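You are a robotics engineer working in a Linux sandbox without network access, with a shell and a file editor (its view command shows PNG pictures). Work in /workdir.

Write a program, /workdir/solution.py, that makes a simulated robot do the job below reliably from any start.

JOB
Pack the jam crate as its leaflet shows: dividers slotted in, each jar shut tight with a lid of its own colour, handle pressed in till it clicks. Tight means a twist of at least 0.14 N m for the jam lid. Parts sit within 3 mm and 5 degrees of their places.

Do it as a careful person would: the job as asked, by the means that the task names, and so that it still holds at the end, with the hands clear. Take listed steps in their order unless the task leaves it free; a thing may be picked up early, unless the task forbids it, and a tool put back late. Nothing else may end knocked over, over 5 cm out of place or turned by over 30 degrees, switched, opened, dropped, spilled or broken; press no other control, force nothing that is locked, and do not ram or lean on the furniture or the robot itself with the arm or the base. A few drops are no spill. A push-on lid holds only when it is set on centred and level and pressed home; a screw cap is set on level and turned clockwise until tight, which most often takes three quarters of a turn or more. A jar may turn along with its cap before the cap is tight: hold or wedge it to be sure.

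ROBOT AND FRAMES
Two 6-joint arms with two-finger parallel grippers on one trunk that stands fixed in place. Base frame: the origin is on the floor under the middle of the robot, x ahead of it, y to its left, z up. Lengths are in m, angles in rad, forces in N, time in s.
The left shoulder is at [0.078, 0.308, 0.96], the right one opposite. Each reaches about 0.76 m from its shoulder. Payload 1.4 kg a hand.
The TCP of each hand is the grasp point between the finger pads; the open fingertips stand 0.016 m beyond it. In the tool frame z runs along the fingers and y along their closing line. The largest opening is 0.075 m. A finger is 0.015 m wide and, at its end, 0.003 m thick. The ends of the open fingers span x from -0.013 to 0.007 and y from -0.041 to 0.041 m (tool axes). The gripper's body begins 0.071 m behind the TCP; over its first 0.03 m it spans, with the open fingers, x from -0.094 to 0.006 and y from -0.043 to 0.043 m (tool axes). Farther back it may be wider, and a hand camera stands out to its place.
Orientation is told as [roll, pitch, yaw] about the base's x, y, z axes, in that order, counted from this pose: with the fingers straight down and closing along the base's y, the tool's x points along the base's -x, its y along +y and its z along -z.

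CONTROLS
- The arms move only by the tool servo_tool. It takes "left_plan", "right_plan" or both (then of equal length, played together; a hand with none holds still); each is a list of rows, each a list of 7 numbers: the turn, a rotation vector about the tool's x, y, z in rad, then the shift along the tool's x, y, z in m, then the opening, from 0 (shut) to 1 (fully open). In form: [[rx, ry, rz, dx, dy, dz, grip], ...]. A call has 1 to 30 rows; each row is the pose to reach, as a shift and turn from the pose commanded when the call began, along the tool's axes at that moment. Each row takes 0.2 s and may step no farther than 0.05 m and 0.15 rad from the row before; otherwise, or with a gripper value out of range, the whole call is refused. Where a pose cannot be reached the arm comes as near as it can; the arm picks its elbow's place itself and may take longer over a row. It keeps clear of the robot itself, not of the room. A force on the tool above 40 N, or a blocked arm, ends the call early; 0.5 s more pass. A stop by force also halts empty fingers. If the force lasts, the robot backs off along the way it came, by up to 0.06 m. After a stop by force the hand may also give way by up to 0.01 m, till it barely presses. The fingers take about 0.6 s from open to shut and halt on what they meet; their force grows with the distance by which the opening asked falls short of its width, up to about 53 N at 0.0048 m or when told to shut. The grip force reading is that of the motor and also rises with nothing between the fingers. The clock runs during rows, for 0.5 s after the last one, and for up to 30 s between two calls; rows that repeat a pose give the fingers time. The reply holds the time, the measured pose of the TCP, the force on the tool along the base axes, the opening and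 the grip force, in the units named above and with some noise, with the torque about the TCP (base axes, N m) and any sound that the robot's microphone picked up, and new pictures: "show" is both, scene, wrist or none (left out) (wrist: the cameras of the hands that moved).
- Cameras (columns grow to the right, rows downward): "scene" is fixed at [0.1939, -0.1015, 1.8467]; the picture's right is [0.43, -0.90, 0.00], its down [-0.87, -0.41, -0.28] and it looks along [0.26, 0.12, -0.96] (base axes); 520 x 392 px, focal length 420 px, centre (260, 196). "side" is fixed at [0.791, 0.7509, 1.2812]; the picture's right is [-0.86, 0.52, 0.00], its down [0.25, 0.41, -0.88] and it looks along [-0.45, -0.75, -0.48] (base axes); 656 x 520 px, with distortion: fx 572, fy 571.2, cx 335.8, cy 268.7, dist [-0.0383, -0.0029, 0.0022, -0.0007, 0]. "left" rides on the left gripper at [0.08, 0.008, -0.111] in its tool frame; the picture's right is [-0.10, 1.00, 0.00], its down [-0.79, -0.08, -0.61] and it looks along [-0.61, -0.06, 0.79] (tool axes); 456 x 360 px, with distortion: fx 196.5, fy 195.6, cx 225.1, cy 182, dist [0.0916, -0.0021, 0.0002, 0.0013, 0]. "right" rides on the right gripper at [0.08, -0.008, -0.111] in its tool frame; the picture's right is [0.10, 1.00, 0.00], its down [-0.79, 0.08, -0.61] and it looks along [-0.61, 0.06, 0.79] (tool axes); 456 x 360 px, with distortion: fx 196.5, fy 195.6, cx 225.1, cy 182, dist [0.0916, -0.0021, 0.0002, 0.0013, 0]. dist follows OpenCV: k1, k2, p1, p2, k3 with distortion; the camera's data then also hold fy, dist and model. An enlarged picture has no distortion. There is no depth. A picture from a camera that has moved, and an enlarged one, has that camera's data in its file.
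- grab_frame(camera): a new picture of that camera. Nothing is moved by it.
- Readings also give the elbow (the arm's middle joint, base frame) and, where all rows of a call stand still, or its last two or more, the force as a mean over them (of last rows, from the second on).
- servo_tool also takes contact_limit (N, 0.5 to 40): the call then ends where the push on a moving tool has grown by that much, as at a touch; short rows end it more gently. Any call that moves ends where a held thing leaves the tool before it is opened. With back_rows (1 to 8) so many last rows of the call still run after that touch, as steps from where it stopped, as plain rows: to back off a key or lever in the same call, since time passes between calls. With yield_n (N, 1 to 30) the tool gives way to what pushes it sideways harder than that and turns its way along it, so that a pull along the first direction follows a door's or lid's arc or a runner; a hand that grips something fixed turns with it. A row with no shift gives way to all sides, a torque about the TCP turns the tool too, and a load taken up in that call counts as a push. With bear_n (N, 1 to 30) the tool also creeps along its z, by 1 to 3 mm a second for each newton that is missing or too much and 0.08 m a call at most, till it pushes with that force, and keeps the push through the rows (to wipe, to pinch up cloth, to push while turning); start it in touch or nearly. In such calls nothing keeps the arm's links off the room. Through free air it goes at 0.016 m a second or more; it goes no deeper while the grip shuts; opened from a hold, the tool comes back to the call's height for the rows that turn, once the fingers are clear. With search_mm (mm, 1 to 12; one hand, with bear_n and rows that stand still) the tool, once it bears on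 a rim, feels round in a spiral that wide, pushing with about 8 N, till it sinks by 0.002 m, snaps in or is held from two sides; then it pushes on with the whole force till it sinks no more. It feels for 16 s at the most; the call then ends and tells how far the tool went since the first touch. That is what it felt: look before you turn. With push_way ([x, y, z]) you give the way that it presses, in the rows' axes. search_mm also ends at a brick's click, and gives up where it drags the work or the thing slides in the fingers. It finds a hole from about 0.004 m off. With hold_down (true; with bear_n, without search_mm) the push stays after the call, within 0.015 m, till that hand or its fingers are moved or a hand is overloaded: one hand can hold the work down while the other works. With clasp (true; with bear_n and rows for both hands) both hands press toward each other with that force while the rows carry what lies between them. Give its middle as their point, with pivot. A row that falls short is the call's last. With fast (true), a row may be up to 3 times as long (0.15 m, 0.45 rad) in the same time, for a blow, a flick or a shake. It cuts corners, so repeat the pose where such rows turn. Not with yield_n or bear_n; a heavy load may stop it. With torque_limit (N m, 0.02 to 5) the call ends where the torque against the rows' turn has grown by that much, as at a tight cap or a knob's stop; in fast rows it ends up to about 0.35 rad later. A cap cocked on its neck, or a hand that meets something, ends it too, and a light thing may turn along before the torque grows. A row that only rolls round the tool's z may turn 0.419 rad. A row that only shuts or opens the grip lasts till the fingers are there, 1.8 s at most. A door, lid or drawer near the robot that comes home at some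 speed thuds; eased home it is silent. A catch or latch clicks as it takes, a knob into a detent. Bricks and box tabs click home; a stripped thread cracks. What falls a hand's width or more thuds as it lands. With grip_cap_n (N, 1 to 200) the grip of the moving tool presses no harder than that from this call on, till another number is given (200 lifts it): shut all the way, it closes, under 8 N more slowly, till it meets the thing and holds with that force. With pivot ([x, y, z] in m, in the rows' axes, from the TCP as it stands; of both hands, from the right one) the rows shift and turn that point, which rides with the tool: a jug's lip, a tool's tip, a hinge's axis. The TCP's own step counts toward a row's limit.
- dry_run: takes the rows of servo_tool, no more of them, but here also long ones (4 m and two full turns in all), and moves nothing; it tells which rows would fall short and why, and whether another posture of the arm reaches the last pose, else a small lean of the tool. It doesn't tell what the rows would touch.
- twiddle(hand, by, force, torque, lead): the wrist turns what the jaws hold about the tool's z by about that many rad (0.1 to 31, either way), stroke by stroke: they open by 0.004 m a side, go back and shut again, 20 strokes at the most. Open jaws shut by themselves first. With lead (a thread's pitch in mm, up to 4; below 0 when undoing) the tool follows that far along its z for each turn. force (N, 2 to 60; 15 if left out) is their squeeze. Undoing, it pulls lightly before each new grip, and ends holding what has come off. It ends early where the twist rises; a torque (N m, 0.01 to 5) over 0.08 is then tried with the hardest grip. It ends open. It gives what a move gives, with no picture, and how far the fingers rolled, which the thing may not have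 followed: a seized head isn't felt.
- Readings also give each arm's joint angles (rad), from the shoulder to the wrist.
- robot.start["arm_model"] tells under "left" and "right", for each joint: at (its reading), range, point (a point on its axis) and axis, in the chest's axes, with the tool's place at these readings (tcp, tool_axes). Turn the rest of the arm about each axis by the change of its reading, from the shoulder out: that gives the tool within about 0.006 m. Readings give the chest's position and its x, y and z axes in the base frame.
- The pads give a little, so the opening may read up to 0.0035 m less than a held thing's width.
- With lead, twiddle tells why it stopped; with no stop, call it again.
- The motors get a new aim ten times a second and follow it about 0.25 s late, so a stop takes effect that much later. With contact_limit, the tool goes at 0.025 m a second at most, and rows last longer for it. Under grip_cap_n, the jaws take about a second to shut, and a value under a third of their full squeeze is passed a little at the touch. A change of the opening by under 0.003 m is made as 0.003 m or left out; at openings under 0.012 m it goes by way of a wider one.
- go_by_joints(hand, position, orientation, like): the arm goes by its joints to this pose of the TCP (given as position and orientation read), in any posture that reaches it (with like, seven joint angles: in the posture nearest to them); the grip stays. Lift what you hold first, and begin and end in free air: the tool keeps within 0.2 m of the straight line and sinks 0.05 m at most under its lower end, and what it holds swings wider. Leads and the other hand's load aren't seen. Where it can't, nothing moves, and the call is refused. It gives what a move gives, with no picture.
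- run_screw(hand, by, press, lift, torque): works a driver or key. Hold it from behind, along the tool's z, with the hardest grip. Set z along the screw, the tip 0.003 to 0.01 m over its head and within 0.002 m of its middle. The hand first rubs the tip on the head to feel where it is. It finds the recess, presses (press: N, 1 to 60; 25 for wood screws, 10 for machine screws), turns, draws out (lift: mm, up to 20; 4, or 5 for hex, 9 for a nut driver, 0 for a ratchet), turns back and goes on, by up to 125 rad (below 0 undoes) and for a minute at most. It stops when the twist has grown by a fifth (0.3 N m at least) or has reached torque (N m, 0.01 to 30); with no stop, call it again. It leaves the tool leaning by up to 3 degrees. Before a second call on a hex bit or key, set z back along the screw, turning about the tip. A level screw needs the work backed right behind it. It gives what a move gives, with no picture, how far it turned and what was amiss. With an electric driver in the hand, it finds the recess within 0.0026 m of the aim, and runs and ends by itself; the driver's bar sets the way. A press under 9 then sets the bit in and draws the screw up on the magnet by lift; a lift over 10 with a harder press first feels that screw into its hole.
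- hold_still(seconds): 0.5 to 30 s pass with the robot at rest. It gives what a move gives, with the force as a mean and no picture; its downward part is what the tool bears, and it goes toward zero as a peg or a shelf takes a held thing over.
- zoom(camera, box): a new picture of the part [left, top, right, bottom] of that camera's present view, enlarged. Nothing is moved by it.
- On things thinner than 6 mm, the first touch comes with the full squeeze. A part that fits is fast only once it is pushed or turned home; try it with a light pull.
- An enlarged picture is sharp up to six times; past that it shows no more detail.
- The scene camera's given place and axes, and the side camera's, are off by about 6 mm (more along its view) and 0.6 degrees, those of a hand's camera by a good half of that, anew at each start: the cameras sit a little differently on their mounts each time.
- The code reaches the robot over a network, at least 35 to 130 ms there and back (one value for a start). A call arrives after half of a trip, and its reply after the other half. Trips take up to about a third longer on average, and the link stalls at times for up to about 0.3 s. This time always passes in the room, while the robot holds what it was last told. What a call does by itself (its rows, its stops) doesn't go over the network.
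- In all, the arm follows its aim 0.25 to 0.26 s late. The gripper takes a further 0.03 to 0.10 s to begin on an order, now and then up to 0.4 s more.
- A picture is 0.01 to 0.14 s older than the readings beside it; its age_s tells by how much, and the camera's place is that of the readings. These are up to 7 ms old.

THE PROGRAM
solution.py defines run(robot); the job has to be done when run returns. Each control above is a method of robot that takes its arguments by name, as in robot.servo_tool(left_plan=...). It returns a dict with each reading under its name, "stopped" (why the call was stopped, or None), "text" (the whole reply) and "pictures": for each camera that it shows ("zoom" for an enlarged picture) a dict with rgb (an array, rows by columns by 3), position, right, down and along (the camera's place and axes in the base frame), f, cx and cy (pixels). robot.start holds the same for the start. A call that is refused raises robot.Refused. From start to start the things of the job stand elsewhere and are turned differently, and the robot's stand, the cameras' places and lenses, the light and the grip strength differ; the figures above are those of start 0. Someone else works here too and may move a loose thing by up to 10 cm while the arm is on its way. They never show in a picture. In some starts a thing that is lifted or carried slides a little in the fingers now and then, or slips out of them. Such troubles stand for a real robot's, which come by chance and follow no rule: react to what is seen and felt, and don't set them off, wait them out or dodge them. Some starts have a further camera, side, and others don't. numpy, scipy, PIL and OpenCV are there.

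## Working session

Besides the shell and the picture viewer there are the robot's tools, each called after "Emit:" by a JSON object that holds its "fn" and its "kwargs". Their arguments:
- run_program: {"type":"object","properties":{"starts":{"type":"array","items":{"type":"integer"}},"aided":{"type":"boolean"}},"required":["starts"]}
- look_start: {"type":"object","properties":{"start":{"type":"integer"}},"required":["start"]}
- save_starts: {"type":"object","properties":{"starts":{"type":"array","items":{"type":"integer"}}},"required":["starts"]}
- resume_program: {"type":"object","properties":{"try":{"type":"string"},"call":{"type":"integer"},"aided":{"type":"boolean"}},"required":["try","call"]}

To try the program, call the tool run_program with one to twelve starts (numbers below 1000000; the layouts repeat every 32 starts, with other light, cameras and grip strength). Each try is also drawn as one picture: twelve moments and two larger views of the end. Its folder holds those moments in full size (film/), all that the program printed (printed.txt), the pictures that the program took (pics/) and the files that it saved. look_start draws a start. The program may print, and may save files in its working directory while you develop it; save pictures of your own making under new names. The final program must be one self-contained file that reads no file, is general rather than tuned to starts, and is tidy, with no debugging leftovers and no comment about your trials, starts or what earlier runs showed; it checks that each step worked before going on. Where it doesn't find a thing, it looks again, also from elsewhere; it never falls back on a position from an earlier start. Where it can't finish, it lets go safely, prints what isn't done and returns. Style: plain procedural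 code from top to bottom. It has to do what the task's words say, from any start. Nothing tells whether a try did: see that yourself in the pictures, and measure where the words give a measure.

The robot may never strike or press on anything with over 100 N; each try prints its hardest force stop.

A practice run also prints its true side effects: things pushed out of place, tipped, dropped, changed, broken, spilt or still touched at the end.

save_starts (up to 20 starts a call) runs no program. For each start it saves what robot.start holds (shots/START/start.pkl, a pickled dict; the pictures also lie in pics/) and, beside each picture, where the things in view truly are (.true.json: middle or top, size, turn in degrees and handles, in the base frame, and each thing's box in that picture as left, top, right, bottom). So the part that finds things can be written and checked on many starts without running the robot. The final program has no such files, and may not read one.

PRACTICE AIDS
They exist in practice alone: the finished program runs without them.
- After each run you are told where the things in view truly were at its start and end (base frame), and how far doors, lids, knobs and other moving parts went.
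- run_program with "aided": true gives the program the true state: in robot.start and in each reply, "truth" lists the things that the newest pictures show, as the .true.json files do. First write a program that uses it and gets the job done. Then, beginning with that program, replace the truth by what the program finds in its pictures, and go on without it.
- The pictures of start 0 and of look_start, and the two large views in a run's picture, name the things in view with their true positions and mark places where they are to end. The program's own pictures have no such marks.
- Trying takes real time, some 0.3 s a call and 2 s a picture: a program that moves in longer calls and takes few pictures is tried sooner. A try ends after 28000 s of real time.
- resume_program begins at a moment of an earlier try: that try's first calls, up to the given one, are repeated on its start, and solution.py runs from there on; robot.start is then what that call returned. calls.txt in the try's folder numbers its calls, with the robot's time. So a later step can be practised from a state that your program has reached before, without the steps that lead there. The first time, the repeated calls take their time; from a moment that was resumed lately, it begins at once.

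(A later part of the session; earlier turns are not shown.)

```bash
cd /workdir; ls; ls src dev; wc -l src/* solution.py
```

```text
build.py
dev
lay.py
mont.py
pics
runs
shots
solution.py
src
start0
t1.py
t10.py
t11.py
t12.py
t13.py
t2.py
t3.py
t4.py
t5.py
t6.py
t7.py
t8.py
t9.py
v
dev:
bundle.py
e1.py
e10.py
e11.py
e12.py
e2.py
e3.py
e4.py
e5.py
e6.py
e7.py
e8.py
e9.py
kin0.py
mock.py
off.py
plans.sh
shapes.py
st.py
trace.py

src:
a_base.py
b_solids.py
c_parts.py
d_fit.py
e_arm.py
f_filter.py
g_look.py
h_move.py
i_plan.py
j_handle.py
k_job.py
    86 src/a_base.py
   106 src/b_solids.py
    95 src/c_parts.py
   128 src/d_fit.py
    43 src/e_arm.py
   142 src/f_filter.py
   273 src/g_look.py
   195 src/h_move.py
   187 src/i_plan.py
   245 src/j_handle.py
   156 src/k_job.py
  1723 solution.py
  3379 total
```

```bash
cd /workdir; cat src/a_base.py src/b_solids.py src/c_parts.py
```

```text
"""Packs the jam crate: dividers, jars, lids and handle, in the order of the leaflet.

Every part is found by fitting the edges of its model to camera pictures. The fits feed one
Kalman filter that holds the poses of the parts, the cameras and the hands' true poses.
Lengths are in m and angles in rad, unless a name or comment says mm.
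"""
import functools
import itertools

import cv2
import numpy as np
from scipy.ndimage import median_filter
from scipy.spatial.transform import Rotation

MM = 0.001
DEG = np.pi / 180
TABLE_Z = 0.74
HANDS = ("left", "right")
UP = np.array([0.0, 0.0, 1.0])
FINGERS_DOWN = np.diag([-1.0, 1.0, -1.0])


# ---------------------------------------------------------------- poses

def unit(v):
    return v / np.maximum(np.linalg.norm(v, axis=-1, keepdims=True), 1e-12)


def wrap(angle, period=2 * np.pi):
    return (angle + period / 2) % period - period / 2


def turn(vector):
    return Rotation.from_rotvec(vector).as_matrix()


def pose(rotation=np.eye(3), position=(0, 0, 0)):
    matrix = np.zeros(np.broadcast_shapes(rotation.shape[:-2], np.shape(position)[:-1]) + (4, 4))
    matrix[..., :3, :3], matrix[..., :3, 3], matrix[..., 3, 3] = rotation, position, 1
    return matrix


def shift(x=0.0, y=0.0, z=0.0):
    return pose(position=(x, y, z))


def upright(position, yaw=0.0):
    return pose(turn(yaw * UP), position)


def inverse(matrix):
    return pose(matrix[:3, :3].T, -matrix[:3, :3].T @ matrix[:3, 3])


def carry(matrix, points):
    """Points moved by a pose, or by each of many poses."""
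    return points @ np.swapaxes(matrix[..., :3, :3], -1, -2) + (matrix[:3, 3] if matrix.ndim == 2 else matrix[:, None, :3, 3])


def from_twist(twist):
    return pose(turn(twist[..., :3]), twist[..., 3:])


def to_twist(matrix):
    return np.concatenate([Rotation.from_matrix(matrix[..., :3, :3]).as_rotvec(), matrix[..., :3, 3]], -1)


def adjoint(matrix):
    """Carries a small twist (turn, shift) from the frame of matrix into its parent frame."""
    rotation = matrix[:3, :3]
    return np.block([[rotation, np.zeros((3, 3))], [np.cross(matrix[:3, 3], rotation.T).T, rotation]])


def yaw_of(matrix):
    return np.arctan2(matrix[1, 0], matrix[0, 0])


def tilt_of(matrix):
    return np.arccos(np.clip(matrix[2, 2], -1, 1))


def tool_pose(position, yaw=0.0, pitch=0.0):
    """The fingers point down, leaning by pitch toward the heading yaw; the camera trails behind."""
    return pose(turn(yaw * UP) @ turn([0, -pitch, 0]) @ FINGERS_DOWN, position)


# ---------------------------------------------------------------- models made of convex solids

def solid(rings, colour, crease=0.5, weight=1.0, opaque=True, spacing=6 * MM):
    """A convex solid lofted through rings of corners (mm), with sample points on its edges.

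    An edge counts with weight where it is an outline, and with crease where both its faces show.
    """
    rings = np.array(rings, float) * MM
    ahead = np.roll(rings, -1, 1)
    middle = rings.mean((0, 1))
    along = ahead - rings
    sides = unit(np.cross(along[:-1] + along[1:], rings[1:] - rings[:-1]))
    cap = unit(np.cross(rings[0] - rings[0].mean(0), along[0]).sum(0))
    faces = np.concatenate([np.broadcast_to(cap, rings[:1].shape), sides, np.broadcast_to(cap, rings[:1].shape)])
    on_face = np.concatenate([rings[:1], rings[:-1], rings[-1:]])
    faces = faces * np.sign(((on_face - middle) * faces).sum(-1, keepdims=True))
    groups = [(rings, ahead, faces[:-1], faces[1:]), (rings[:-1], rings[1:], faces[1:-1], np.roll(faces[1:-1], 1, 1))]
    start, end, first, second = (np.concatenate([g[k].reshape(-1, 3) for g in groups]) for k in range(4))
    counts = np.maximum(1, np.linalg.norm(end - start, axis=1) / spacing + 0.37).astype(int)
    edge = np.repeat(np.arange(len(counts)), counts)
    share = np.concatenate([(np.arange(n) + 0.5) / n for n in counts])[:, None]
    planes = np.c_[faces.reshape(-1, 3), (faces * on_face).sum(-1).ravel()]
    sharp = (first * second).sum(1)[edge] < 0.8
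    return {"point": start[edge] + share * (end - start)[edge], "tangent": unit(end - start)[edge],
            "first": first[edge], "second": second[edge], "crease": crease * sharp,
            "weight": np.full(len(edge), weight), "colour": np.tile(np.log(np.add(colour, 15.0)), (len(edge), 1)),
            "planes": np.unique(planes.round(7), axis=0), "corners": rings.reshape(-1, 3), "opaque": opaque}


def moved(solids, matrix):
    """Copies of solids at another pose."""
    copies = []
    for part in solids:
        copy = dict(part, point=carry(matrix, part["point"]), corners=carry(matrix, part["corners"]))
        copy.update({key: part[key] @ matrix[:3, :3].T for key in ("tangent", "first", "second")})
        normals = part["planes"][:, :3] @ matrix[:3, :3].T
        copies.append(dict(copy, planes=np.c_[normals, part["planes"][:, 3] + normals @ matrix[:3, 3]]))
    return copies


def depth_outside(part, points):
    """How far points lie outside a solid (below zero inside it)."""
    return (part["planes"][:, :3] @ points.T - part["planes"][:, 3:]).max(0)


def assemble(solids):
    """Joins solids to a model, leaving out the edges that are buried or lie in flush joints."""
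    keys = ("point", "tangent", "first", "second", "crease", "weight", "colour")
    model = {key: np.concatenate([part[key] for part in solids]) for key in keys}
    first, second = model["first"], model["second"]
    owner = np.repeat(np.arange(len(solids)), [len(part["point"]) for part in solids])

    def filled(offset):
        probe = model["point"] + 0.1 * MM * offset
        return np.any([(depth_outside(part, probe) < 0) & (owner != k) & part["opaque"]
                       for k, part in enumerate(solids)], axis=0)

    past_first, past_second = (filled(unit(a - b * (a * b).sum(1, keepdims=True)) - 0.3 * b)
                               for a, b in ((second, first), (first, second)))
    beyond = filled(first + second)
    keep = (past_first == beyond) & ~past_second | (past_second == beyond) & ~past_first
    model["hollow"] = beyond
    model = {key: value[keep] for key, value in model.items()}
    model["solids"] = solids
    model["corners"] = np.concatenate([part["corners"] for part in solids])
    return model


def slab(outline, axis, low, high, colour, **look):
    """A flat outline drawn out along an axis from low to high."""
    return solid([np.insert(np.array(outline, float), axis, level, axis=1) for level in (low, high)], colour, **look)


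def block(xs, ys, zs, colour, **look):
    return slab([(xs[0], ys[0]), (xs[1], ys[0]), (xs[1], ys[1]), (xs[0], ys[1])], 2, *zs, colour, **look)


def circle(radius, count=40):
    angles = np.arange(count) * 2 * np.pi / count
    return radius * np.c_[np.cos(angles), np.sin(angles)]


def rounded_square(half, radius):
    angles = (np.arange(4)[:, None] + np.linspace(0, 1, 4)).ravel() * np.pi / 2
    centres = np.repeat([(1, 1), (-1, 1), (-1, -1), (1, -1)], 4, axis=0) * (half - radius)
    return centres + radius * np.c_[np.cos(angles), np.sin(angles)]


def stack(levels, colour, **look):
    """A solid through (outline, height) levels."""
    return solid([np.insert(outline, 2, height, axis=1) for outline, height in levels], colour, **look)


def patch(outline, height, colour, **look):
    """A level patch of colour: so thin and so undercut that its whole border is an outline."""
    return stack([(outline * 0.01, height - 0.02), (outline, height)], colour, **look)


def ray_span(part, origins, directions):
    """Where rays enter and leave a solid; they miss it where the first exceeds the second."""
    normals, offsets = part["planes"][:, :3], part["planes"][:, 3]
    rate = directions @ normals.T
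    reach = (offsets - origins @ normals.T) / np.where(np.abs(rate) < 1e-12, 1e-12, rate)
    return np.where(rate < 0, reach, -np.inf).max(-1), np.where(rate >= 0, reach, np.inf).min(-1)


# ---------------------------------------------------------------- the parts (models in mm, origin under the middle)

MAT, PINE, BIRCH, WALNUT = (85, 105, 145), (205, 160, 100), (215, 190, 130), (130, 80, 55)
GREY, STEEL, WHITE, BLACK = (125, 120, 100), (200, 200, 200), (240, 240, 240), (25, 25, 27)
JAMS = {"red": (170, 45, 50), "orange": (215, 125, 50), "purple": (75, 55, 75)}
CLOTHS = {"red": (190, 70, 75), "orange": (220, 150, 70), "purple": (125, 85, 160)}
FLOOR_Z, WALL_Z, SOCKET_Z = 4.7 * MM, 40 * MM, 33.8 * MM
DIVIDER_HEIGHT, JAR_HEIGHT, LID_HEIGHT, BAR_Z = 34 * MM, 66 * MM, 14 * MM, 108.2 * MM
RACK_PLACES = {"short divider 1": shift(0, 80 * MM, 6 * MM), "short divider 2": shift(0, 40 * MM, 6 * MM),
               "long divider": shift(0, 0, 6 * MM), "handle": shift(0, -46 * MM, 6 * MM)}

JARS, LIDS = ([f"{kind} {colour} {number}" for colour in JAMS for number in (1, 2)] for kind in ("jar", "lid"))


def kind_of(name):
    """Names start with the kind of part; those of jars and lids go on with their colour."""
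    return name.split()[0]


def colour_of(name):
    return name.split()[1]


def crate_solids():
    solids = [block((-90.6, 90.6), (-62.5, 62.5), (0, 4), PINE)]
    steel = {"colour": STEEL, "crease": 0.3, "weight": 0.5}
    for s in (1, -1):
        solids += [block((-90.6, 90.6), (s * 57.4, s * 62.5), (4, 40), PINE),
                   block((s * 85.6, s * 90.6), (-57.4, 57.4), (4, 40), PINE),
                   block((s * 98.1, s * 100.6), (-13, 13), (12, 33.8), **steel)]
        solids += [block(xs, (s * 55.4, s * 57.4), (4, 40), PINE)
                   for xs in ((-85.6, -30.85), (-26.15, 26.15), (30.85, 85.6))]
        for t in (1, -1):
            solids += [block((s * 83.6, s * 85.6), (t * 2.35, t * 55.4), (4, 40), PINE),
                       block((s * 90.6, s * 98.1), (t * 10.5, t * 13), (12, 33.8), **steel)]
    return solids


def short_divider_solids():
    wing = np.array([(2.45, 0), (53.95, 0), (56.7, 2.75), (56.7, 34), (3.95, 34), (2.45, 31)])
    return [slab(wing * (s, 1), 1, -2, 2, BIRCH) for s in (1, -1)] + [block((-2.45, 2.45), (-2, 2), (0, 16.5), BIRCH)]


def long_divider_solids():
    wing = np.array([(30.95, 0), (82.25, 0), (85, 2.75), (85, 34), (30.95, 34)])
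    solids = [block((-26.05, 26.05), (-2, 2), (0, 34), BIRCH)]
    for s in (1, -1):
        solids += [slab(wing * (s, 1), 1, -2, 2, BIRCH), block((s * 26.05, s * 30.95), (-2, 2), (17.5, 34), BIRCH)]
    return solids


def handle_solids():
    legs = [block((s * 91.6, s * 97.1), (-9.8, 9.8), (0, 120), WALNUT) for s in (1, -1)]
    return legs + [slab(circle(6.9, 24) + (0, BAR_Z / MM), 0, -91.6, 91.6, WALNUT)]


def rack_solids():
    solids = [block((-49.8, 49.8), (-16, 96), (0, 6), GREY), block((-104, 104), (-61.6, -16), (0, 6), GREY)]
    for s in (1, -1):
        solids += [block((-34.8, 34.8), (y + s * 2.3, y + s * 8.3), (6, 16), GREY) for y in (0, 40, 80)]
        solids += [block((x - 5.8, x + 5.8), (s * 10.3 - 46, s * 15.6 - 46), (6, 16.5), GREY) for x in (-94.35, 94.35)]
    return solids


def jar_solids(colour):
    jam, filling, glass = np.array(JAMS[colour]), rounded_square(22.85, 8.5), rounded_square(24.9, 8.9)
    return [stack([(filling * 0.995, 5.8), (filling * 0.995, 45.9)], 0.8 * jam + 0.1 * np.array(MAT), crease=0, weight=0.5),
            patch(filling, 46.2, 1.15 * jam + 15, spacing=3 * MM),
            stack([(glass, 2), (glass, 42)], MAT, crease=0, weight=0.3, opaque=False),
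            stack([(glass, 0), (glass, 48), (0.75 * glass, 52)], MAT, crease=0, weight=0, opaque=False),
            stack([(circle(16.9), 52), (circle(16.9), 65.7)], (150, 150, 150), crease=0, weight=0),
            patch(circle(17), 66, WHITE), patch(circle(15.1), 66.2, 0.5 * jam + 40)]


def lid_solids(colour):
    cloth = np.array(CLOTHS[colour])
    return [stack([(circle(19.85), 0.3), (circle(19.85), 13.2)], 0.7 * cloth ** 2 / cloth.max(), crease=0),
            patch(circle(19.35), 14, 0.7 * cloth + 70, weight=0.7)]


def finger_solids(opening):
    """Both fingers in the tool's frame, their pads that far (m) apart."""
    sections = ((16, 3.1, -7.3, 5.1, 0.45), (-12.1, 7.7, -26.1, 5.8, 0), (-32, 15.9, -44, 6, 0), (-55, 25.4, -94, 6, 0))
    rings = np.array([[(front, inner, z), (front, outer, z), (back, 3, z), (back, inner, z)]
                      for z, outer, back, front, inner in sections]) + (0, opening / MM / 2, 0)
    return [solid(rings[k:k + 2] * (1, s, 1), BLACK, crease=0, weight=weight, spacing=2 * MM)
            for s in (1, -1) for k, weight in enumerate((1, 1, 0))]


def solids_of(name):
    kind = kind_of(name)
    if kind in ("jar", "lid"):
        return (jar_solids if kind == "jar" else lid_solids)(colour_of(name))
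    return {"crate": crate_solids, "rack": rack_solids, "handle": handle_solids,
            "short": short_divider_solids, "long": long_divider_solids}[kind]()
```

```bash
cd /workdir; cat src/d_fit.py src/e_arm.py src/f_filter.py
```

```text
# ---------------------------------------------------------------- fitting a model's edges to a picture

def project(view, points):
    """Pixel places of points given in the camera's frame."""
    return points[..., :2] / np.maximum(points[..., 2:], 1e-4) * view["f"] + view["centre"]


def sample(image, places):
    places = places.astype(np.float32)
    return cv2.remap(image, places[..., 0], places[..., 1], cv2.INTER_LINEAR, borderMode=cv2.BORDER_REPLICATE)


def visible_edges(view, model, placed, others):
    """The edge points of a model that show, each with the change of colour expected across it.

    placed is the model's pose in the camera's frame, others lists (model, pose) of the things around.
    """
    eye = inverse(placed)[:3, 3]
    ray = model["point"] - eye
    front, back = (ray * model["first"]).sum(1) < 0, (ray * model["second"]).sum(1) < 0
    outline = (front != back) & ~model["hollow"]
    weight = np.where(outline, model["weight"], model["crease"]) * (front | back)
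    points = carry(placed, model["point"])
    places = project(view, points)
    inside = ((places > 4) & (places < np.array(view["image"].shape[1::-1]) - 5)).all(1)
    index = np.flatnonzero((weight > 0) & inside & (points[:, 2] > 0.02))
    outward = unit(model["first"] + model["second"])[index]
    behind = np.tile(np.log(np.add(MAT, 15.0)), (len(index), 1))
    nearest = np.full(len(index), np.inf)
    seen = np.ones(len(index), bool)
    probe = carry(placed, model["point"][index] + 0.3 * MM * outward)
    for thing, where in [(model, placed)] + others:
        to_thing = inverse(where)
        for part in thing["solids"]:
            box = project(view, carry(where, part["corners"]))
            near = np.flatnonzero(((places[index] > box.min(0) - 6) & (places[index] < box.max(0) + 6)).all(1))
            if not part["opaque"] or not len(near):
                continue
            for offset in [0.0] if thing is model else [0.0, 1.5 * MM, -1.5 * MM]:
                rays = (probe[near] + offset * outward[near] @ placed[:3, :3].T) @ where[:3, :3]
                enter, leave = ray_span(part, to_thing[:3, 3], rays)
                hit = (enter < leave) & (leave > 0)
                seen[near] &= ~(hit & (enter < (0.993 if thing is model else 0.97)))
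                closer = near[hit & (enter < nearest[near]) & (offset == 0)]
                nearest[closer], behind[closer] = enter[np.searchsorted(near, closer)], part["colour"][0]
    contrast = (behind - model["colour"][index]) * outline[index, None]
    contrast = contrast - 0.7 * contrast.mean(1, keepdims=True)
    signed = np.linalg.norm(contrast, axis=1) > 0.2
    weight = np.where(signed, weight[index], np.minimum(weight[index], 0.5))
    return index[seen], (unit(contrast) * signed[:, None])[seen], weight[seen]


def edge_candidates(view, places, normals, cues, reach):
    """Offsets (px) and strengths of the likeliest picture edges along each normal."""
    steps = np.arange(-reach - 2, reach + 3)
    line = places[:, None] + steps[:, None] * normals[:, None]
    sideways = 1.5 * normals[:, None, ::-1] * [-1, 1]
    strips = [sample(view["image"], line + k * sideways) for k in (-1, 0, 1)]
    profile = sum(strips) / 3
    slope = np.linalg.norm(profile[:, 2:] - profile[:, :-2], axis=2)
    before, here, after = slope[:, :-2], slope[:, 1:-1], slope[:, 2:]
    askew = np.linalg.norm(strips[2] - strips[0], axis=2)[:, 2:-2]
    jump = np.log((profile[:, 4:] + 15) / (profile[:, :-4] + 15))
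    strength = np.where(cues.any(1)[:, None], (jump * cues[:, None]).sum(2) / 0.16, np.linalg.norm(jump, axis=2) / 0.25)
    strength = np.tanh(strength - 0.2) * ((here >= before) & (here > after) & (here > askew) & (here > 4))
    offsets = steps[2:-2] + 0.5 * (before - after) / np.minimum(before - 2 * here + after, -1e-6)
    best = np.argsort(-strength, axis=1)[:, :3 + reach // 8]
    return np.take_along_axis(offsets, best, 1), np.take_along_axis(strength, best, 1).clip(0)


def edge_equations(view, model, placed, index):
    """Pixel places and outward normals of edge points, and how a twist of the model moves them."""
    points = model["point"][index]
    seen = carry(placed, points)
    places = project(view, seen)
    tangent = unit(project(view, carry(placed, points + 1e-4 * model["tangent"][index])) - places)
    normals = tangent[:, ::-1] * [-1, 1]
    pull = np.c_[normals, -(normals * seen[:, :2]).sum(1) / seen[:, 2]] * view["f"] / seen[:, 2:] @ placed[:3, :3]
    sign = np.where((pull * (model["first"] + model["second"])[index]).sum(1) < 0, -1.0, 1.0)[:, None]
    return places, normals * sign, np.c_[np.cross(points, pull), pull] * sign


def best_match(rows, offsets, strengths, trust, starts, widths, origin):
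    """Robust least squares from many starts at once; origin is where the prior is centred."""
    states = starts
    for width in widths:
        error = offsets - (states @ rows.T)[..., None]
        match = strengths * np.exp(-0.5 * (error / width) ** 2)
        chosen = match.argmax(2)[..., None]
        weights = np.take_along_axis(match, chosen, 2)[..., 0] * trust
        error = np.take_along_axis(error, chosen, 2)[..., 0]
        scores = weights.sum(1) - 0.5 * ((states - origin) ** 2).sum(1)
        weighted = rows.T * (weights / max(1.0, width / 2) ** 2)[:, None]
        information = weighted @ rows
        states = states + np.linalg.solve(information + np.eye(6), weighted @ error[..., None] - (states - origin)[..., None])[..., 0]
    best = scores.argmax()
    return states[best], information[best], weights[best]


def fit_model(view, model, placed, covariance, others):
    """Fits a model whose pose in the camera's frame is known up to a twist of that covariance.

    Returns the twist found, its information matrix and the share of the edges that agree with it.
    """
    values, vectors = np.linalg.eigh(covariance)
    basis = vectors * np.sqrt(values.clip(1e-12))
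    random = np.random.default_rng(0)
    state = np.zeros(6)
    for spread in (1.0, 0.4, 0.1, 0.0):
        now = placed @ from_twist(basis @ state)
        index, cues, weight = visible_edges(view, model, now, others)
        if len(index) < 8:
            return np.zeros(6), np.zeros((6, 6)), 0.0
        places, normals, rows = edge_equations(view, model, now, index)
        rows = rows @ basis
        doubt = spread * np.percentile(np.linalg.norm(rows, axis=1), 80)
        offsets, strengths = edge_candidates(view, places, normals, cues, int(min(4 + 3 * doubt, 70)))
        fine = max(1.0, 0.25 * MM * view["f"] / np.median(carry(now, model["point"][index])[:, 2]))
        starts = random.normal(size=(int(min(1 + 25 * doubt, 160)), 6)) * spread
        starts[0] = 0
        widths = np.geomspace(max(fine, doubt / 2.5), fine * (1 + spread), 9)
        trust = weight / fine ** 2 * min(0.5, 50 / weight.sum())
        step, information, agreed = best_match(rows, offsets, strengths, trust, starts, widths, -state)
        state = state + step
    to_state = np.linalg.inv(basis)
    return basis @ state, to_state.T @ information @ to_state, agreed.sum() / trust.sum()




# ---------------------------------------------------------------- the arms' kinematics

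ARM_FOOT = {"left": shift(0.06, 0.3, 0.96), "right": shift(0.06, -0.3, 0.96)}
JOINT_POINTS = np.array([[0, 0, 0], [0.02, 0, 0], [0.02, 0, 0.264], [0.265, 0, 0.324], [0.265, 0, 0.25], [0.265, 0, 0.25]])
JOINT_AXES = np.eye(3)[[2, 1, 1, 1, 0, 2]]
WRIST_TO_TCP = np.array([0.044, 0, 0.1663])
JOINT_LOW = np.array([-2.5, -1.54, -1.33, -3.1, -1.53, -2.06])
JOINT_HIGH = np.array([2.5, 2.06, 1.48, -0.035, 1.53, 2.06])


def arm_pose(joints):
    """The tool's pose over the arm's foot, for one set of joint angles or many."""
    frame = np.eye(4)
    for angle, point, axis in zip(joints.T, JOINT_POINTS, JOINT_AXES):
        rotation = turn(np.multiply.outer(angle, axis))
        frame = frame @ pose(rotation, point - rotation @ point)
    return frame @ pose(FINGERS_DOWN, JOINT_POINTS[5] + FINGERS_DOWN @ WRIST_TO_TCP)


def arm_jacobian(joints):
    """The tool's pose, and the twist that each joint gives it."""
    tools = arm_pose(joints + 1e-5 * np.eye(7, 6, -1))
    return tools[0], to_twist(inverse(tools[0]) @ tools[1:]).T / 1e-5


def arm_joints(tools):
    """Joint angles for one tool pose or many; out of reach, the elbow's angle passes its limit."""
    wrist = tools[..., :3, 3] - tools[..., :3, :3] @ WRIST_TO_TCP
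    swing = np.arctan2(wrist[..., 1], wrist[..., 0])
    local = np.swapaxes(turn(swing[..., None] * UP), -1, -2) @ tools[..., :3, :3] @ FINGERS_DOWN
    lean = np.arctan2(local[..., 0, 2], local[..., 2, 2])
    roll = -np.arcsin(local[..., 1, 2].clip(-1, 1))
    spin = np.arctan2(local[..., 1, 0], local[..., 1, 1])
    upper, fore, drop = np.linalg.norm(np.diff(JOINT_POINTS[1:5], axis=0), axis=1)
    out = np.hypot(wrist[..., 0], wrist[..., 1]) + drop * np.sin(lean) - JOINT_POINTS[1, 0]
    high = wrist[..., 2] + drop * np.cos(lean)
    cosine = (out ** 2 + high ** 2 - upper ** 2 - fore ** 2) / (2 * upper * fore)
    bend = np.arccos(cosine.clip(-1, 1)) - np.maximum(cosine - 1, 0)
    shoulder = np.arctan2(out, high) - np.arctan2(fore * np.sin(bend), upper + fore * np.cos(bend))
    elbow = bend - np.arctan2(*(JOINT_POINTS[3] - JOINT_POINTS[2])[::2])
    return np.stack([swing, shoulder, elbow, lean - shoulder - elbow, roll, spin], -1)
# ---------------------------------------------------------------- what is known: a tree of frames under one Kalman filter

frames = {}
models = {}
readings = {}
notes = {}
covariance = np.zeros((180, 180))
HAND_DRIFT = np.array([0.4 * DEG, 0.5 * DEG, 0.3 * DEG, 2 * MM, 2 * MM, 2 * MM])


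def spread(tilt, yaw, level, height):
    """Standard deviations of a pose, from degrees and mm."""
    return np.array([tilt * DEG, tilt * DEG, yaw * DEG, level * MM, level * MM, height * MM])


def locate(name):
    """A frame's pose in the base frame, and the twist that each of the filter's states gives it."""
    if name is None:
        return np.eye(4), np.zeros((6, len(covariance)))
    frame = frames[name]
    above, effect = locate(frame["parent"])
    local, own = arm_jacobian(frame["read"] + frame["offsets"]) if "offsets" in frame else (frame["pose"], np.eye(6))
    effect = adjoint(inverse(local)) @ effect
    effect[:, frame["slot"]] = own
    return above @ local, effect


def relative(name, base):
    (matrix, effect), (base_matrix, base_effect) = locate(name), locate(base)
    matrix = inverse(base_matrix) @ matrix
    return matrix, effect - adjoint(inverse(matrix)) @ base_effect


def place(name, base=None):
    return relative(name, base)[0]


def loosen(name, doubt):
    """Lets a frame have moved by about this twist, given along the base axes."""
    slot, axes = frames[name]["slot"], np.kron(np.eye(2), place(name)[:3, :3].T)
    covariance[slot, slot] += axes * doubt ** 2 @ axes.T


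def set_frame(name, parent, local, doubt):
    """Starts the estimate of a frame afresh."""
    frame = frames.setdefault(name, {"slot": slice(6 * len(frames), 6 * len(frames) + 6)})
    frame.update(parent=parent, pose=local)
    covariance[frame["slot"]] = covariance[:, frame["slot"]] = 0
    loosen(name, doubt)


def attach(name, parent):
    """From now on the frame rides with another parent."""
    local, effect = relative(name, parent)
    frames[name].update(parent=parent, pose=local)
    covariance[frames[name]["slot"]] = effect @ covariance
    covariance[:, frames[name]["slot"]] = covariance @ effect.T


def lay_down(name, parent, local, doubt):
    """A frame comes to rest on a level support: only the errors of its level place and its yaw carry over."""
    attach(name, parent)
    frames[name]["pose"] = local
    slot, axes = frames[name]["slot"], np.kron(np.eye(2), place(name)[:3, :3].T)
    level = axes * (0, 0, 1, 1, 1, 0) @ axes.T
    covariance[slot] = level @ covariance[slot]
    covariance[:, slot] = covariance[:, slot] @ level.T
    loosen(name, doubt)


def correct(effect, information, pull, final=True):
    """Takes in a measured twist, given as its information matrix and that matrix times the twist."""
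    shared = covariance @ effect.T
    gain = shared @ np.linalg.inv(np.eye(len(effect)) + information @ effect @ shared)
    change = gain @ pull
    for frame in frames.values():
        if "offsets" in frame:
            frame["offsets"] = frame["offsets"] + change[frame["slot"]]
        else:
            frame["pose"] = frame["pose"] @ from_twist(change[frame["slot"]])
    if final:
        covariance[:] -= gain @ information @ shared.T
        covariance[:] = (covariance + covariance.T) / 2


def on_table():
    return [name for name in models if frames[name]["parent"] is None]


def riding_on(parent):
    return [name for name in models if frames[name]["parent"] == parent]


def note_tool(hand, tool):
    """Takes in a tool pose as the motors read it; the hand's own error changes as the arm moves."""
    arm, frame = frames[hand + " joints"], frames[hand]
    joints = arm_joints(inverse(ARM_FOOT[hand]) @ tool)
    kept = np.exp(-0.5 * np.linalg.norm(joints - arm["read"]))
    arm["read"] = joints
    frame["pose"] = from_twist(kept * to_twist(frame["pose"]))
    covariance[frame["slot"]] *= kept
    covariance[:, frame["slot"]] *= kept
    covariance[frame["slot"], frame["slot"]] += np.diag((1 - kept ** 2) * HAND_DRIFT ** 2)


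def read_tool(reply, hand):
    rotation = Rotation.from_euler("xyz", reply[hand + "_orientation"]).as_matrix()
    return pose(rotation @ FINGERS_DOWN, reply[hand + "_position"])


def note(reply):
    """Takes in the readings of a move and hands the reply on."""
    readings.update(reply)
    for hand in HANDS:
        note_tool(hand, read_tool(reply, hand))
    return reply


def camera_pose(picture):
    left, _, right = np.linalg.svd(np.transpose([picture[axis] for axis in ("right", "down", "along")]))
    return pose(left @ right, picture["position"])


def set_up_frames(start):
    for table in (frames, models, readings, notes):
        table.clear()
    readings.update(start)
    notes.update({hand + " opening": start[hand + "_grip_width"] for hand in HANDS})
    notes.update(racked=list(RACK_PLACES), slotted={}, done=[], moved=[], labels={}, purple_end=np.array([1, -1, 0]))
    for camera, picture in start["pictures"].items():
        if camera in HANDS:
            tool = read_tool(start, camera)
            mount = inverse(tool) @ camera_pose(picture)
            set_frame(camera + " foot", None, ARM_FOOT[camera], spread(1.5, 1.5, 6, 6))
            set_frame(camera + " joints", camera + " foot", np.eye(4), np.full(6, 2.5 * DEG))
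            frames[camera + " joints"].update(read=arm_joints(inverse(ARM_FOOT[camera]) @ tool), offsets=np.zeros(6))
            set_frame(camera, camera + " joints", np.eye(4), HAND_DRIFT)
            set_frame(camera + " camera", camera, mount, spread(0.3, 0.3, 3, 3))
            frames[camera + " camera"].update(mount=mount, lens=picture)
        else:
            set_frame(camera + " camera", None, camera_pose(picture), spread(0.6, 0.6, 6, 12))
            frames[camera + " camera"].update(lens=picture)
```

```bash
cd /workdir; cat src/g_look.py
```

```text
# ---------------------------------------------------------------- looking

LEAST_FIT = {"crate": 0.42, "lid": 0.25}
GRID = 3 * MM
SPOTS = np.stack(np.meshgrid(np.arange(0.18, 0.76, GRID), np.arange(-0.58, 0.44, GRID), [TABLE_Z], indexing="ij"), -1)[:, :, 0]


def take_view(robot, camera, points=SPOTS[::20, ::20].reshape(-1, 3)):
    """An enlarged picture around points of the base frame, or None where they are out of sight."""
    frame = frames[camera + " camera"]
    lens = frame["lens"]
    size = np.array(lens["rgb"].shape[1::-1], float)
    seen = carry(inverse(place(camera + " camera")), points)
    flat = (seen[:, :2] / np.maximum(seen[:, 2:], 0.02)).clip(-2, 2)
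    flat *= 1 + lens.get("dist", [0])[0] * (flat ** 2).sum(1, keepdims=True)
    pixels = (flat * lens["f"] + (lens["cx"], lens["cy"])).clip(0, size)
    if np.ptp(pixels, axis=0).min() < 1:
        return None
    half = size / 2 * np.clip(1.1 * (np.ptp(pixels, axis=0) / size).max(), 1 / 6, 1)
    middle = np.clip((pixels.min(0) + pixels.max(0)) / 2, half, size - half)
    box = np.r_[middle - half, middle + half].round()
    picture = robot.zoom(camera=camera, box=[int(side) for side in box])["pictures"]["zoom"]
    if camera in HANDS:
        note_tool(camera, camera_pose(picture) @ inverse(frame["mount"]))
    return {"camera": camera + " camera", "image": cv2.GaussianBlur(np.asarray(picture["rgb"], np.float32), (0, 0), 0.7),
            "f": picture["f"], "centre": np.array([picture["cx"], picture["cy"]]) - 0.5}


def model_of(name):
    if name in HANDS:
        return assemble(finger_solids(readings[name + "_grip_width"]))
    return models[name]


def view_of(robot, camera, name, margin=4 * MM):
    """An enlarged picture of where a thing may be."""
    effect = relative(name, camera + " camera")[1]
    margin += 2.5 * np.sqrt(np.diag(effect @ covariance @ effect.T)[3:].max())
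    points = carry(place(name), model_of(name)["point"])
    return take_view(robot, camera, np.concatenate([points + margin * way for way in np.r_[np.eye(3), -np.eye(3)]]))


def fit_view(view, name, least):
    """Fits a thing to a picture and, from the quality least on, takes the fit in. Returns its quality."""
    model = model_of(name)
    middle, size = model["point"].mean(0), model["point"].std(0).max() * 1.5
    for last in (False, True):
        placed, effect = relative(name, view["camera"])
        sight = middle - inverse(placed)[:3, 3]
        blur = max(0.15 * MM, 0.5 * np.linalg.norm(sight) / view["f"])
        bias = np.diag(np.repeat([blur / size, blur], 3) ** 2)
        bias[3:, 3:] += np.outer(sight, sight) * (0.7 * blur / size) ** 2
        bias = adjoint(shift(*middle)) @ bias @ adjoint(shift(*middle)).T
        prior = 2 * effect @ covariance @ effect.T + 4 * bias
        others = [(model_of(other), place(other, view["camera"])) for other in [*models, *HANDS] if other != name]
        twist, information, quality = fit_model(view, model, placed, prior, others)
        if quality < least:
            return quality
        final = last or np.linalg.norm(twist[3:]) + size * np.linalg.norm(twist[:3]) < 4 * MM
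        damping = np.linalg.inv(np.eye(6) + information @ bias)
        correct(effect, damping @ information, damping @ (information + np.linalg.inv(prior)) @ twist, final)
        if final:
            return quality


def recognise(view, name, slip=None):
    """Whether a picture shows a thing where it should be or, if that fits clearly better, moved by about slip."""
    if view is None:
        return False
    least = LEAST_FIT.get(kind_of(name), 0.33)
    if slip is not None:
        better, before = max(least, fit_view(view, name, np.inf) + 0.08), covariance.copy()
        loosen(name, slip)
        if fit_view(view, name, better) >= better:
            say("SLIPPED", name)  #DEV
            return True
        covariance[:] = before
    return fit_view(view, name, least) >= least


def measure(robot, camera, name, slip=None):
    """Looks at a thing. Returns whether it is there."""
    return recognise(view_of(robot, camera, name, 4 * MM if slip is None else 8 * MM), name, slip)


def colours_at(view, points):
    """The picture's colours at rows of points of the base frame; grey where they are out of the picture."""
    places = project(view, carry(inverse(place(view["camera"])), points))
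    shown = ((places > 0) & (places < view["image"].shape[1::-1])).all(-1, keepdims=True)
    return np.where(shown, sample(view["image"], places), 128.0)


def top_colour(view, where, height):
    """The colour of a lid's top or of the jam in a jar's mouth, and whether it is checked."""
    disc = np.array([np.insert(circle(radius * MM), 2, height, axis=1) for radius in (2, 4, 6, 8, 10)])
    colours = colours_at(view, carry(where, disc)).reshape(-1, 3)
    red, green, blue = np.median(colours, axis=0)
    name = "purple" if red < 1.1 * blue else "orange" if green - blue > 0.2 * (red - blue) else "red"
    return name, colours.std(0).max() > 12


def read_labels(view, name):
    """Tells a jar's labelled sides by their print and turns its frame's y toward them. Returns whether it had to."""
    across, high = np.meshgrid(np.arange(-17, 18), np.arange(15, 35))
    face = np.stack([across, np.full(across.shape, -25), high], -1) * MM
    for quarter in range(4):
        side = place(name) @ upright((0, 0, 0), quarter * np.pi / 2)
        facing = -unit(carry(inverse(side), place(view["camera"])[:3, 3]) - face.mean((0, 1)))[1]
        green = np.log(colours_at(view, carry(side, face))[..., 1] + 15)
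        detail = np.abs(green[:, 6:] - 2 * green[:, 3:-3] + green[:, :-6]).mean()
        notes["labels"][name] += (-1) ** quarter * np.clip((detail - 0.085) / 0.03, -1, 1) * np.clip((facing - 0.03) / 0.07, 0, 1)
    say("labels", name, "%.2f" % notes["labels"][name])  #DEV
    if notes["labels"][name] >= 0:
        return False
    quarter_turn, slot = upright((0, 0, 0), np.pi / 2), frames[name]["slot"]
    notes["labels"][name] *= -1
    frames[name]["pose"] = frames[name]["pose"] @ quarter_turn
    covariance[slot] = adjoint(quarter_turn).T @ covariance[slot]
    covariance[:, slot] = covariance[:, slot] @ adjoint(quarter_turn)
    return True


# ---------------------------------------------------------------- maps of the table, and finding things on it

def mat_map(view):
    """For each spot of the table's grid, how much it looks like bare mat (0 to 1)."""
    logs = np.log(cv2.blur(colours_at(view, SPOTS), (2, 2)) + 5)
    blueness = logs[..., 1:] - logs[..., :1]
    bluish = (blueness > (0.05, 0.2)).all(-1)
    usual = np.median(blueness[bluish], axis=0) if bluish.any() else 1.0
    return (2.5 * (blueness / usual).min(-1) - 0.7).clip(0, 1).astype(np.float32)


def find_mat(view):
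    """The mat's lowest and highest x and y."""
    pieces, stats = cv2.connectedComponentsWithStats((mat_map(view) > 0.7).astype(np.uint8))[1:3]
    mat = pieces == 1 + stats[1:, cv2.CC_STAT_AREA].argmax()
    rows, columns = (np.flatnonzero(mat.sum(axis) > least)[[0, -1]] for axis, least in ((1, 60), (0, 12)))
    return SPOTS[rows, columns, :2]


def on_mat(points, margin):
    low, high = notes["mat"]
    return ((points[..., :2] > low + margin) & (points[..., :2] < high - margin)).all(-1)


def bare_map(view):
    """Like mat_map; off the mat, a spot is bare where it looks like the rest of its row."""
    logs = np.log(cv2.blur(colours_at(view, SPOTS), (2, 2)) + 5)
    tint = logs - 0.8 * logs.mean(-1, keepdims=True)
    plain = (1.5 - np.linalg.norm(tint - median_filter(tint, (1, 61, 1)), axis=2) / 0.08).clip(0, 1)
    return np.maximum(mat_map(view), plain * ~on_mat(SPOTS, 8 * MM)).astype(np.float32)


def silhouette(solids, where, eye):
    """The spots of the table's grid that solids hide from an eye."""
    mask = np.zeros(SPOTS.shape[:2], np.uint8)
    for part in solids:
        rays = carry(where, part["corners"]) - eye
        cells = (eye + rays * (TABLE_Z - eye[2]) / np.minimum(rays[:, 2:], -0.01) - SPOTS[0, 0])[:, 1::-1] / GRID
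        cv2.fillConvexPoly(mask, cv2.convexHull((8 * cells).round().astype(np.int32)), 1, shift=3)
    return mask


def distance_to(mask):
    return GRID * cv2.distanceTransform((mask == 0).astype(np.uint8), cv2.DIST_L2, 5).clip(0, 1000)


def map_value(grid, points):
    """What a map of the table holds under points of the base frame."""
    cells = ((points[..., :2] - SPOTS[0, 0, :2]) / GRID).round().astype(int).clip(0, np.array(grid.shape) - 1)
    return grid[cells[..., 0], cells[..., 1]]


def map_strangers(view):
    """Notes how far each spot lies from anything on the mat that is not a known part."""
    eye = place(view["camera"])[:3, 3]
    known = np.any([silhouette(models[name]["solids"], place(name), eye) for name in models] + [SPOTS[..., 2] < 0], axis=0)
    strange = (mat_map(view) < 0.5) & on_mat(SPOTS, 10 * MM) & (distance_to(known) > 10 * MM)
    notes["room"] = distance_to(cv2.morphologyEx(strange.astype(np.uint8), cv2.MORPH_OPEN, np.ones((2, 2))))


def undisturbed(robot):
    """Whether no bare mat shows where a thing should stand."""
    bare, eye = mat_map(take_view(robot, "scene")) > 0.8, place("scene camera")[:3, 3]
    cores = [cv2.erode(silhouette(models[name]["solids"], place(name), eye), np.ones((5, 5))) > 0 for name in on_table()]
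    say("bare", {n: round(float(bare[c].mean()), 2) for n, c in zip(on_table(), cores) if bare[c].mean() > 0.03})  #DEV
    return all(bare[core].sum() <= 0.2 * core.sum() for core in cores)


def search(view, solids, rests):
    """Poses on the table, best first, at which the solids' outline matches what covers the table."""
    bare, eye = bare_map(view), place(view["camera"])[:3, 3]
    middle = np.array(bare.shape) // 2
    scores = np.zeros((len(rests), *bare.shape), np.float32)
    for rows, columns in itertools.product(*(np.array_split(np.arange(n), 1 + n // 70) for n in bare.shape)):
        tile = np.ix_(rows, columns)
        for score, rest in zip(scores, rests):
            inside = silhouette(solids, shift(*SPOTS[tuple(middle)]) @ rest, eye + SPOTS[tuple(middle)] - SPOTS[tile].mean((0, 1)))
            border = cv2.dilate(inside, np.ones((5, 5))) - inside
            left, top, width, height = cv2.boundingRect(np.r_[np.argwhere(border), [middle]][:, ::-1].astype(np.int32))
            kernel = (border / max(1, border.sum()) - inside / max(1, inside.sum()))[top:top + height, left:left + width]
            score[tile] = cv2.filter2D(bare, -1, kernel, anchor=(int(middle[1] - left), int(middle[0] - top)),
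                                       borderType=cv2.BORDER_CONSTANT)[tile]
    best = scores.max(0) * on_mat(SPOTS, -25 * MM)
    peaks = np.argwhere((best == cv2.dilate(best, np.ones((13, 13)))) & (best > 0.3))
    return [shift(*SPOTS[row, column]) @ rests[scores[:, row, column].argmax()]
            for row, column in sorted(peaks, key=lambda peak: -best[tuple(peak)])]


def build_model(name):
    """The rack's model includes the parts that still stand in it, the crate's the dividers that are home."""
    inside = {"rack": {part: RACK_PLACES[part] for part in notes["racked"]}, "crate": notes["slotted"]}.get(name, {})
    return assemble(solids_of(name) + [piece for part, where in inside.items() for piece in moved(solids_of(part), where)])


def rests_of(kind):
    """The poses in which a kind of part is looked for."""
    yaws = {"crate": range(0, 180, 5), "rack": range(-40, 41, 5), "jar": range(0, 90, 15), "lid": [0]}[kind]
    return [upright((0, 0, 0), yaw * DEG) for yaw in yaws]


def occupied(point):
    """Whether a point lies within the ground plan of a thing that is known."""
    for name in on_table():
        local, corners = carry(inverse(place(name)), point)[:2], models[name]["corners"][:, :2]
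        if (local > corners.min(0)).all() and (local < corners.max(0)).all():
            return True
    return False


def identify(robot, camera, where, names):
    """Takes a close look at a likely pose, and enters the one of these like things that it shows."""
    kind = kind_of(names[0])
    corners = carry(where, build_model(names[0])["corners"])
    view = take_view(robot, camera, np.r_[corners + 10 * MM, corners - 10 * MM])
    if view is not None and kind in ("jar", "lid"):
        colour, checked = top_colour(view, where, LID_HEIGHT if kind == "lid" else 58 * MM)
        names = [name for name in names if colour_of(name) == colour and (checked or kind == "jar")]
    if view is None or not names:
        return
    if kind == "crate" and where[:3, 0] @ notes["purple_end"] < 0:
        where = where @ upright((0, 0, 0), np.pi)
    name = names[0]
    models[name] = build_model(name)
    set_frame(name, view["camera"], inverse(place(view["camera"])) @ where, np.zeros(6))
    lay_down(name, None, where, spread(0.1, {"jar": 15, "lid": 0}.get(kind, 4), 5, 0.1))
    if not recognise(view, name):
        del models[name]
    elif kind == "jar":
        notes["labels"][name] = 0.0
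        read_labels(view, name)


def missing():
    needed = ["crate", "rack", *JARS, *LIDS]
    return [name for name in needed if name not in models and name not in notes["done"]]


def find_in_view(robot, view):
    """Looks over as much of the table as a view shows for the things that are missing."""
    camera = kind_of(view["camera"])
    for kind in dict.fromkeys(map(kind_of, missing())):
        wanted = [name for name in missing() if kind_of(name) == kind]
        solids, tries = build_model(wanted[0])["solids"], len(wanted) + 8
        for part in riding_on(wanted[0]):
            solids += moved(models[part]["solids"], frames[part]["pose"])
        before = place(view["camera"])
        for where in search(view, solids, rests_of(kind)):
            where[:2, 3] = carry(place(view["camera"]) @ inverse(before), where[:3, 3])[:2]
            if wanted and tries and not occupied(where[:3, 3]):
                identify(robot, camera, where, wanted)
                wanted, tries = [name for name in wanted if name not in models], tries - 1
```

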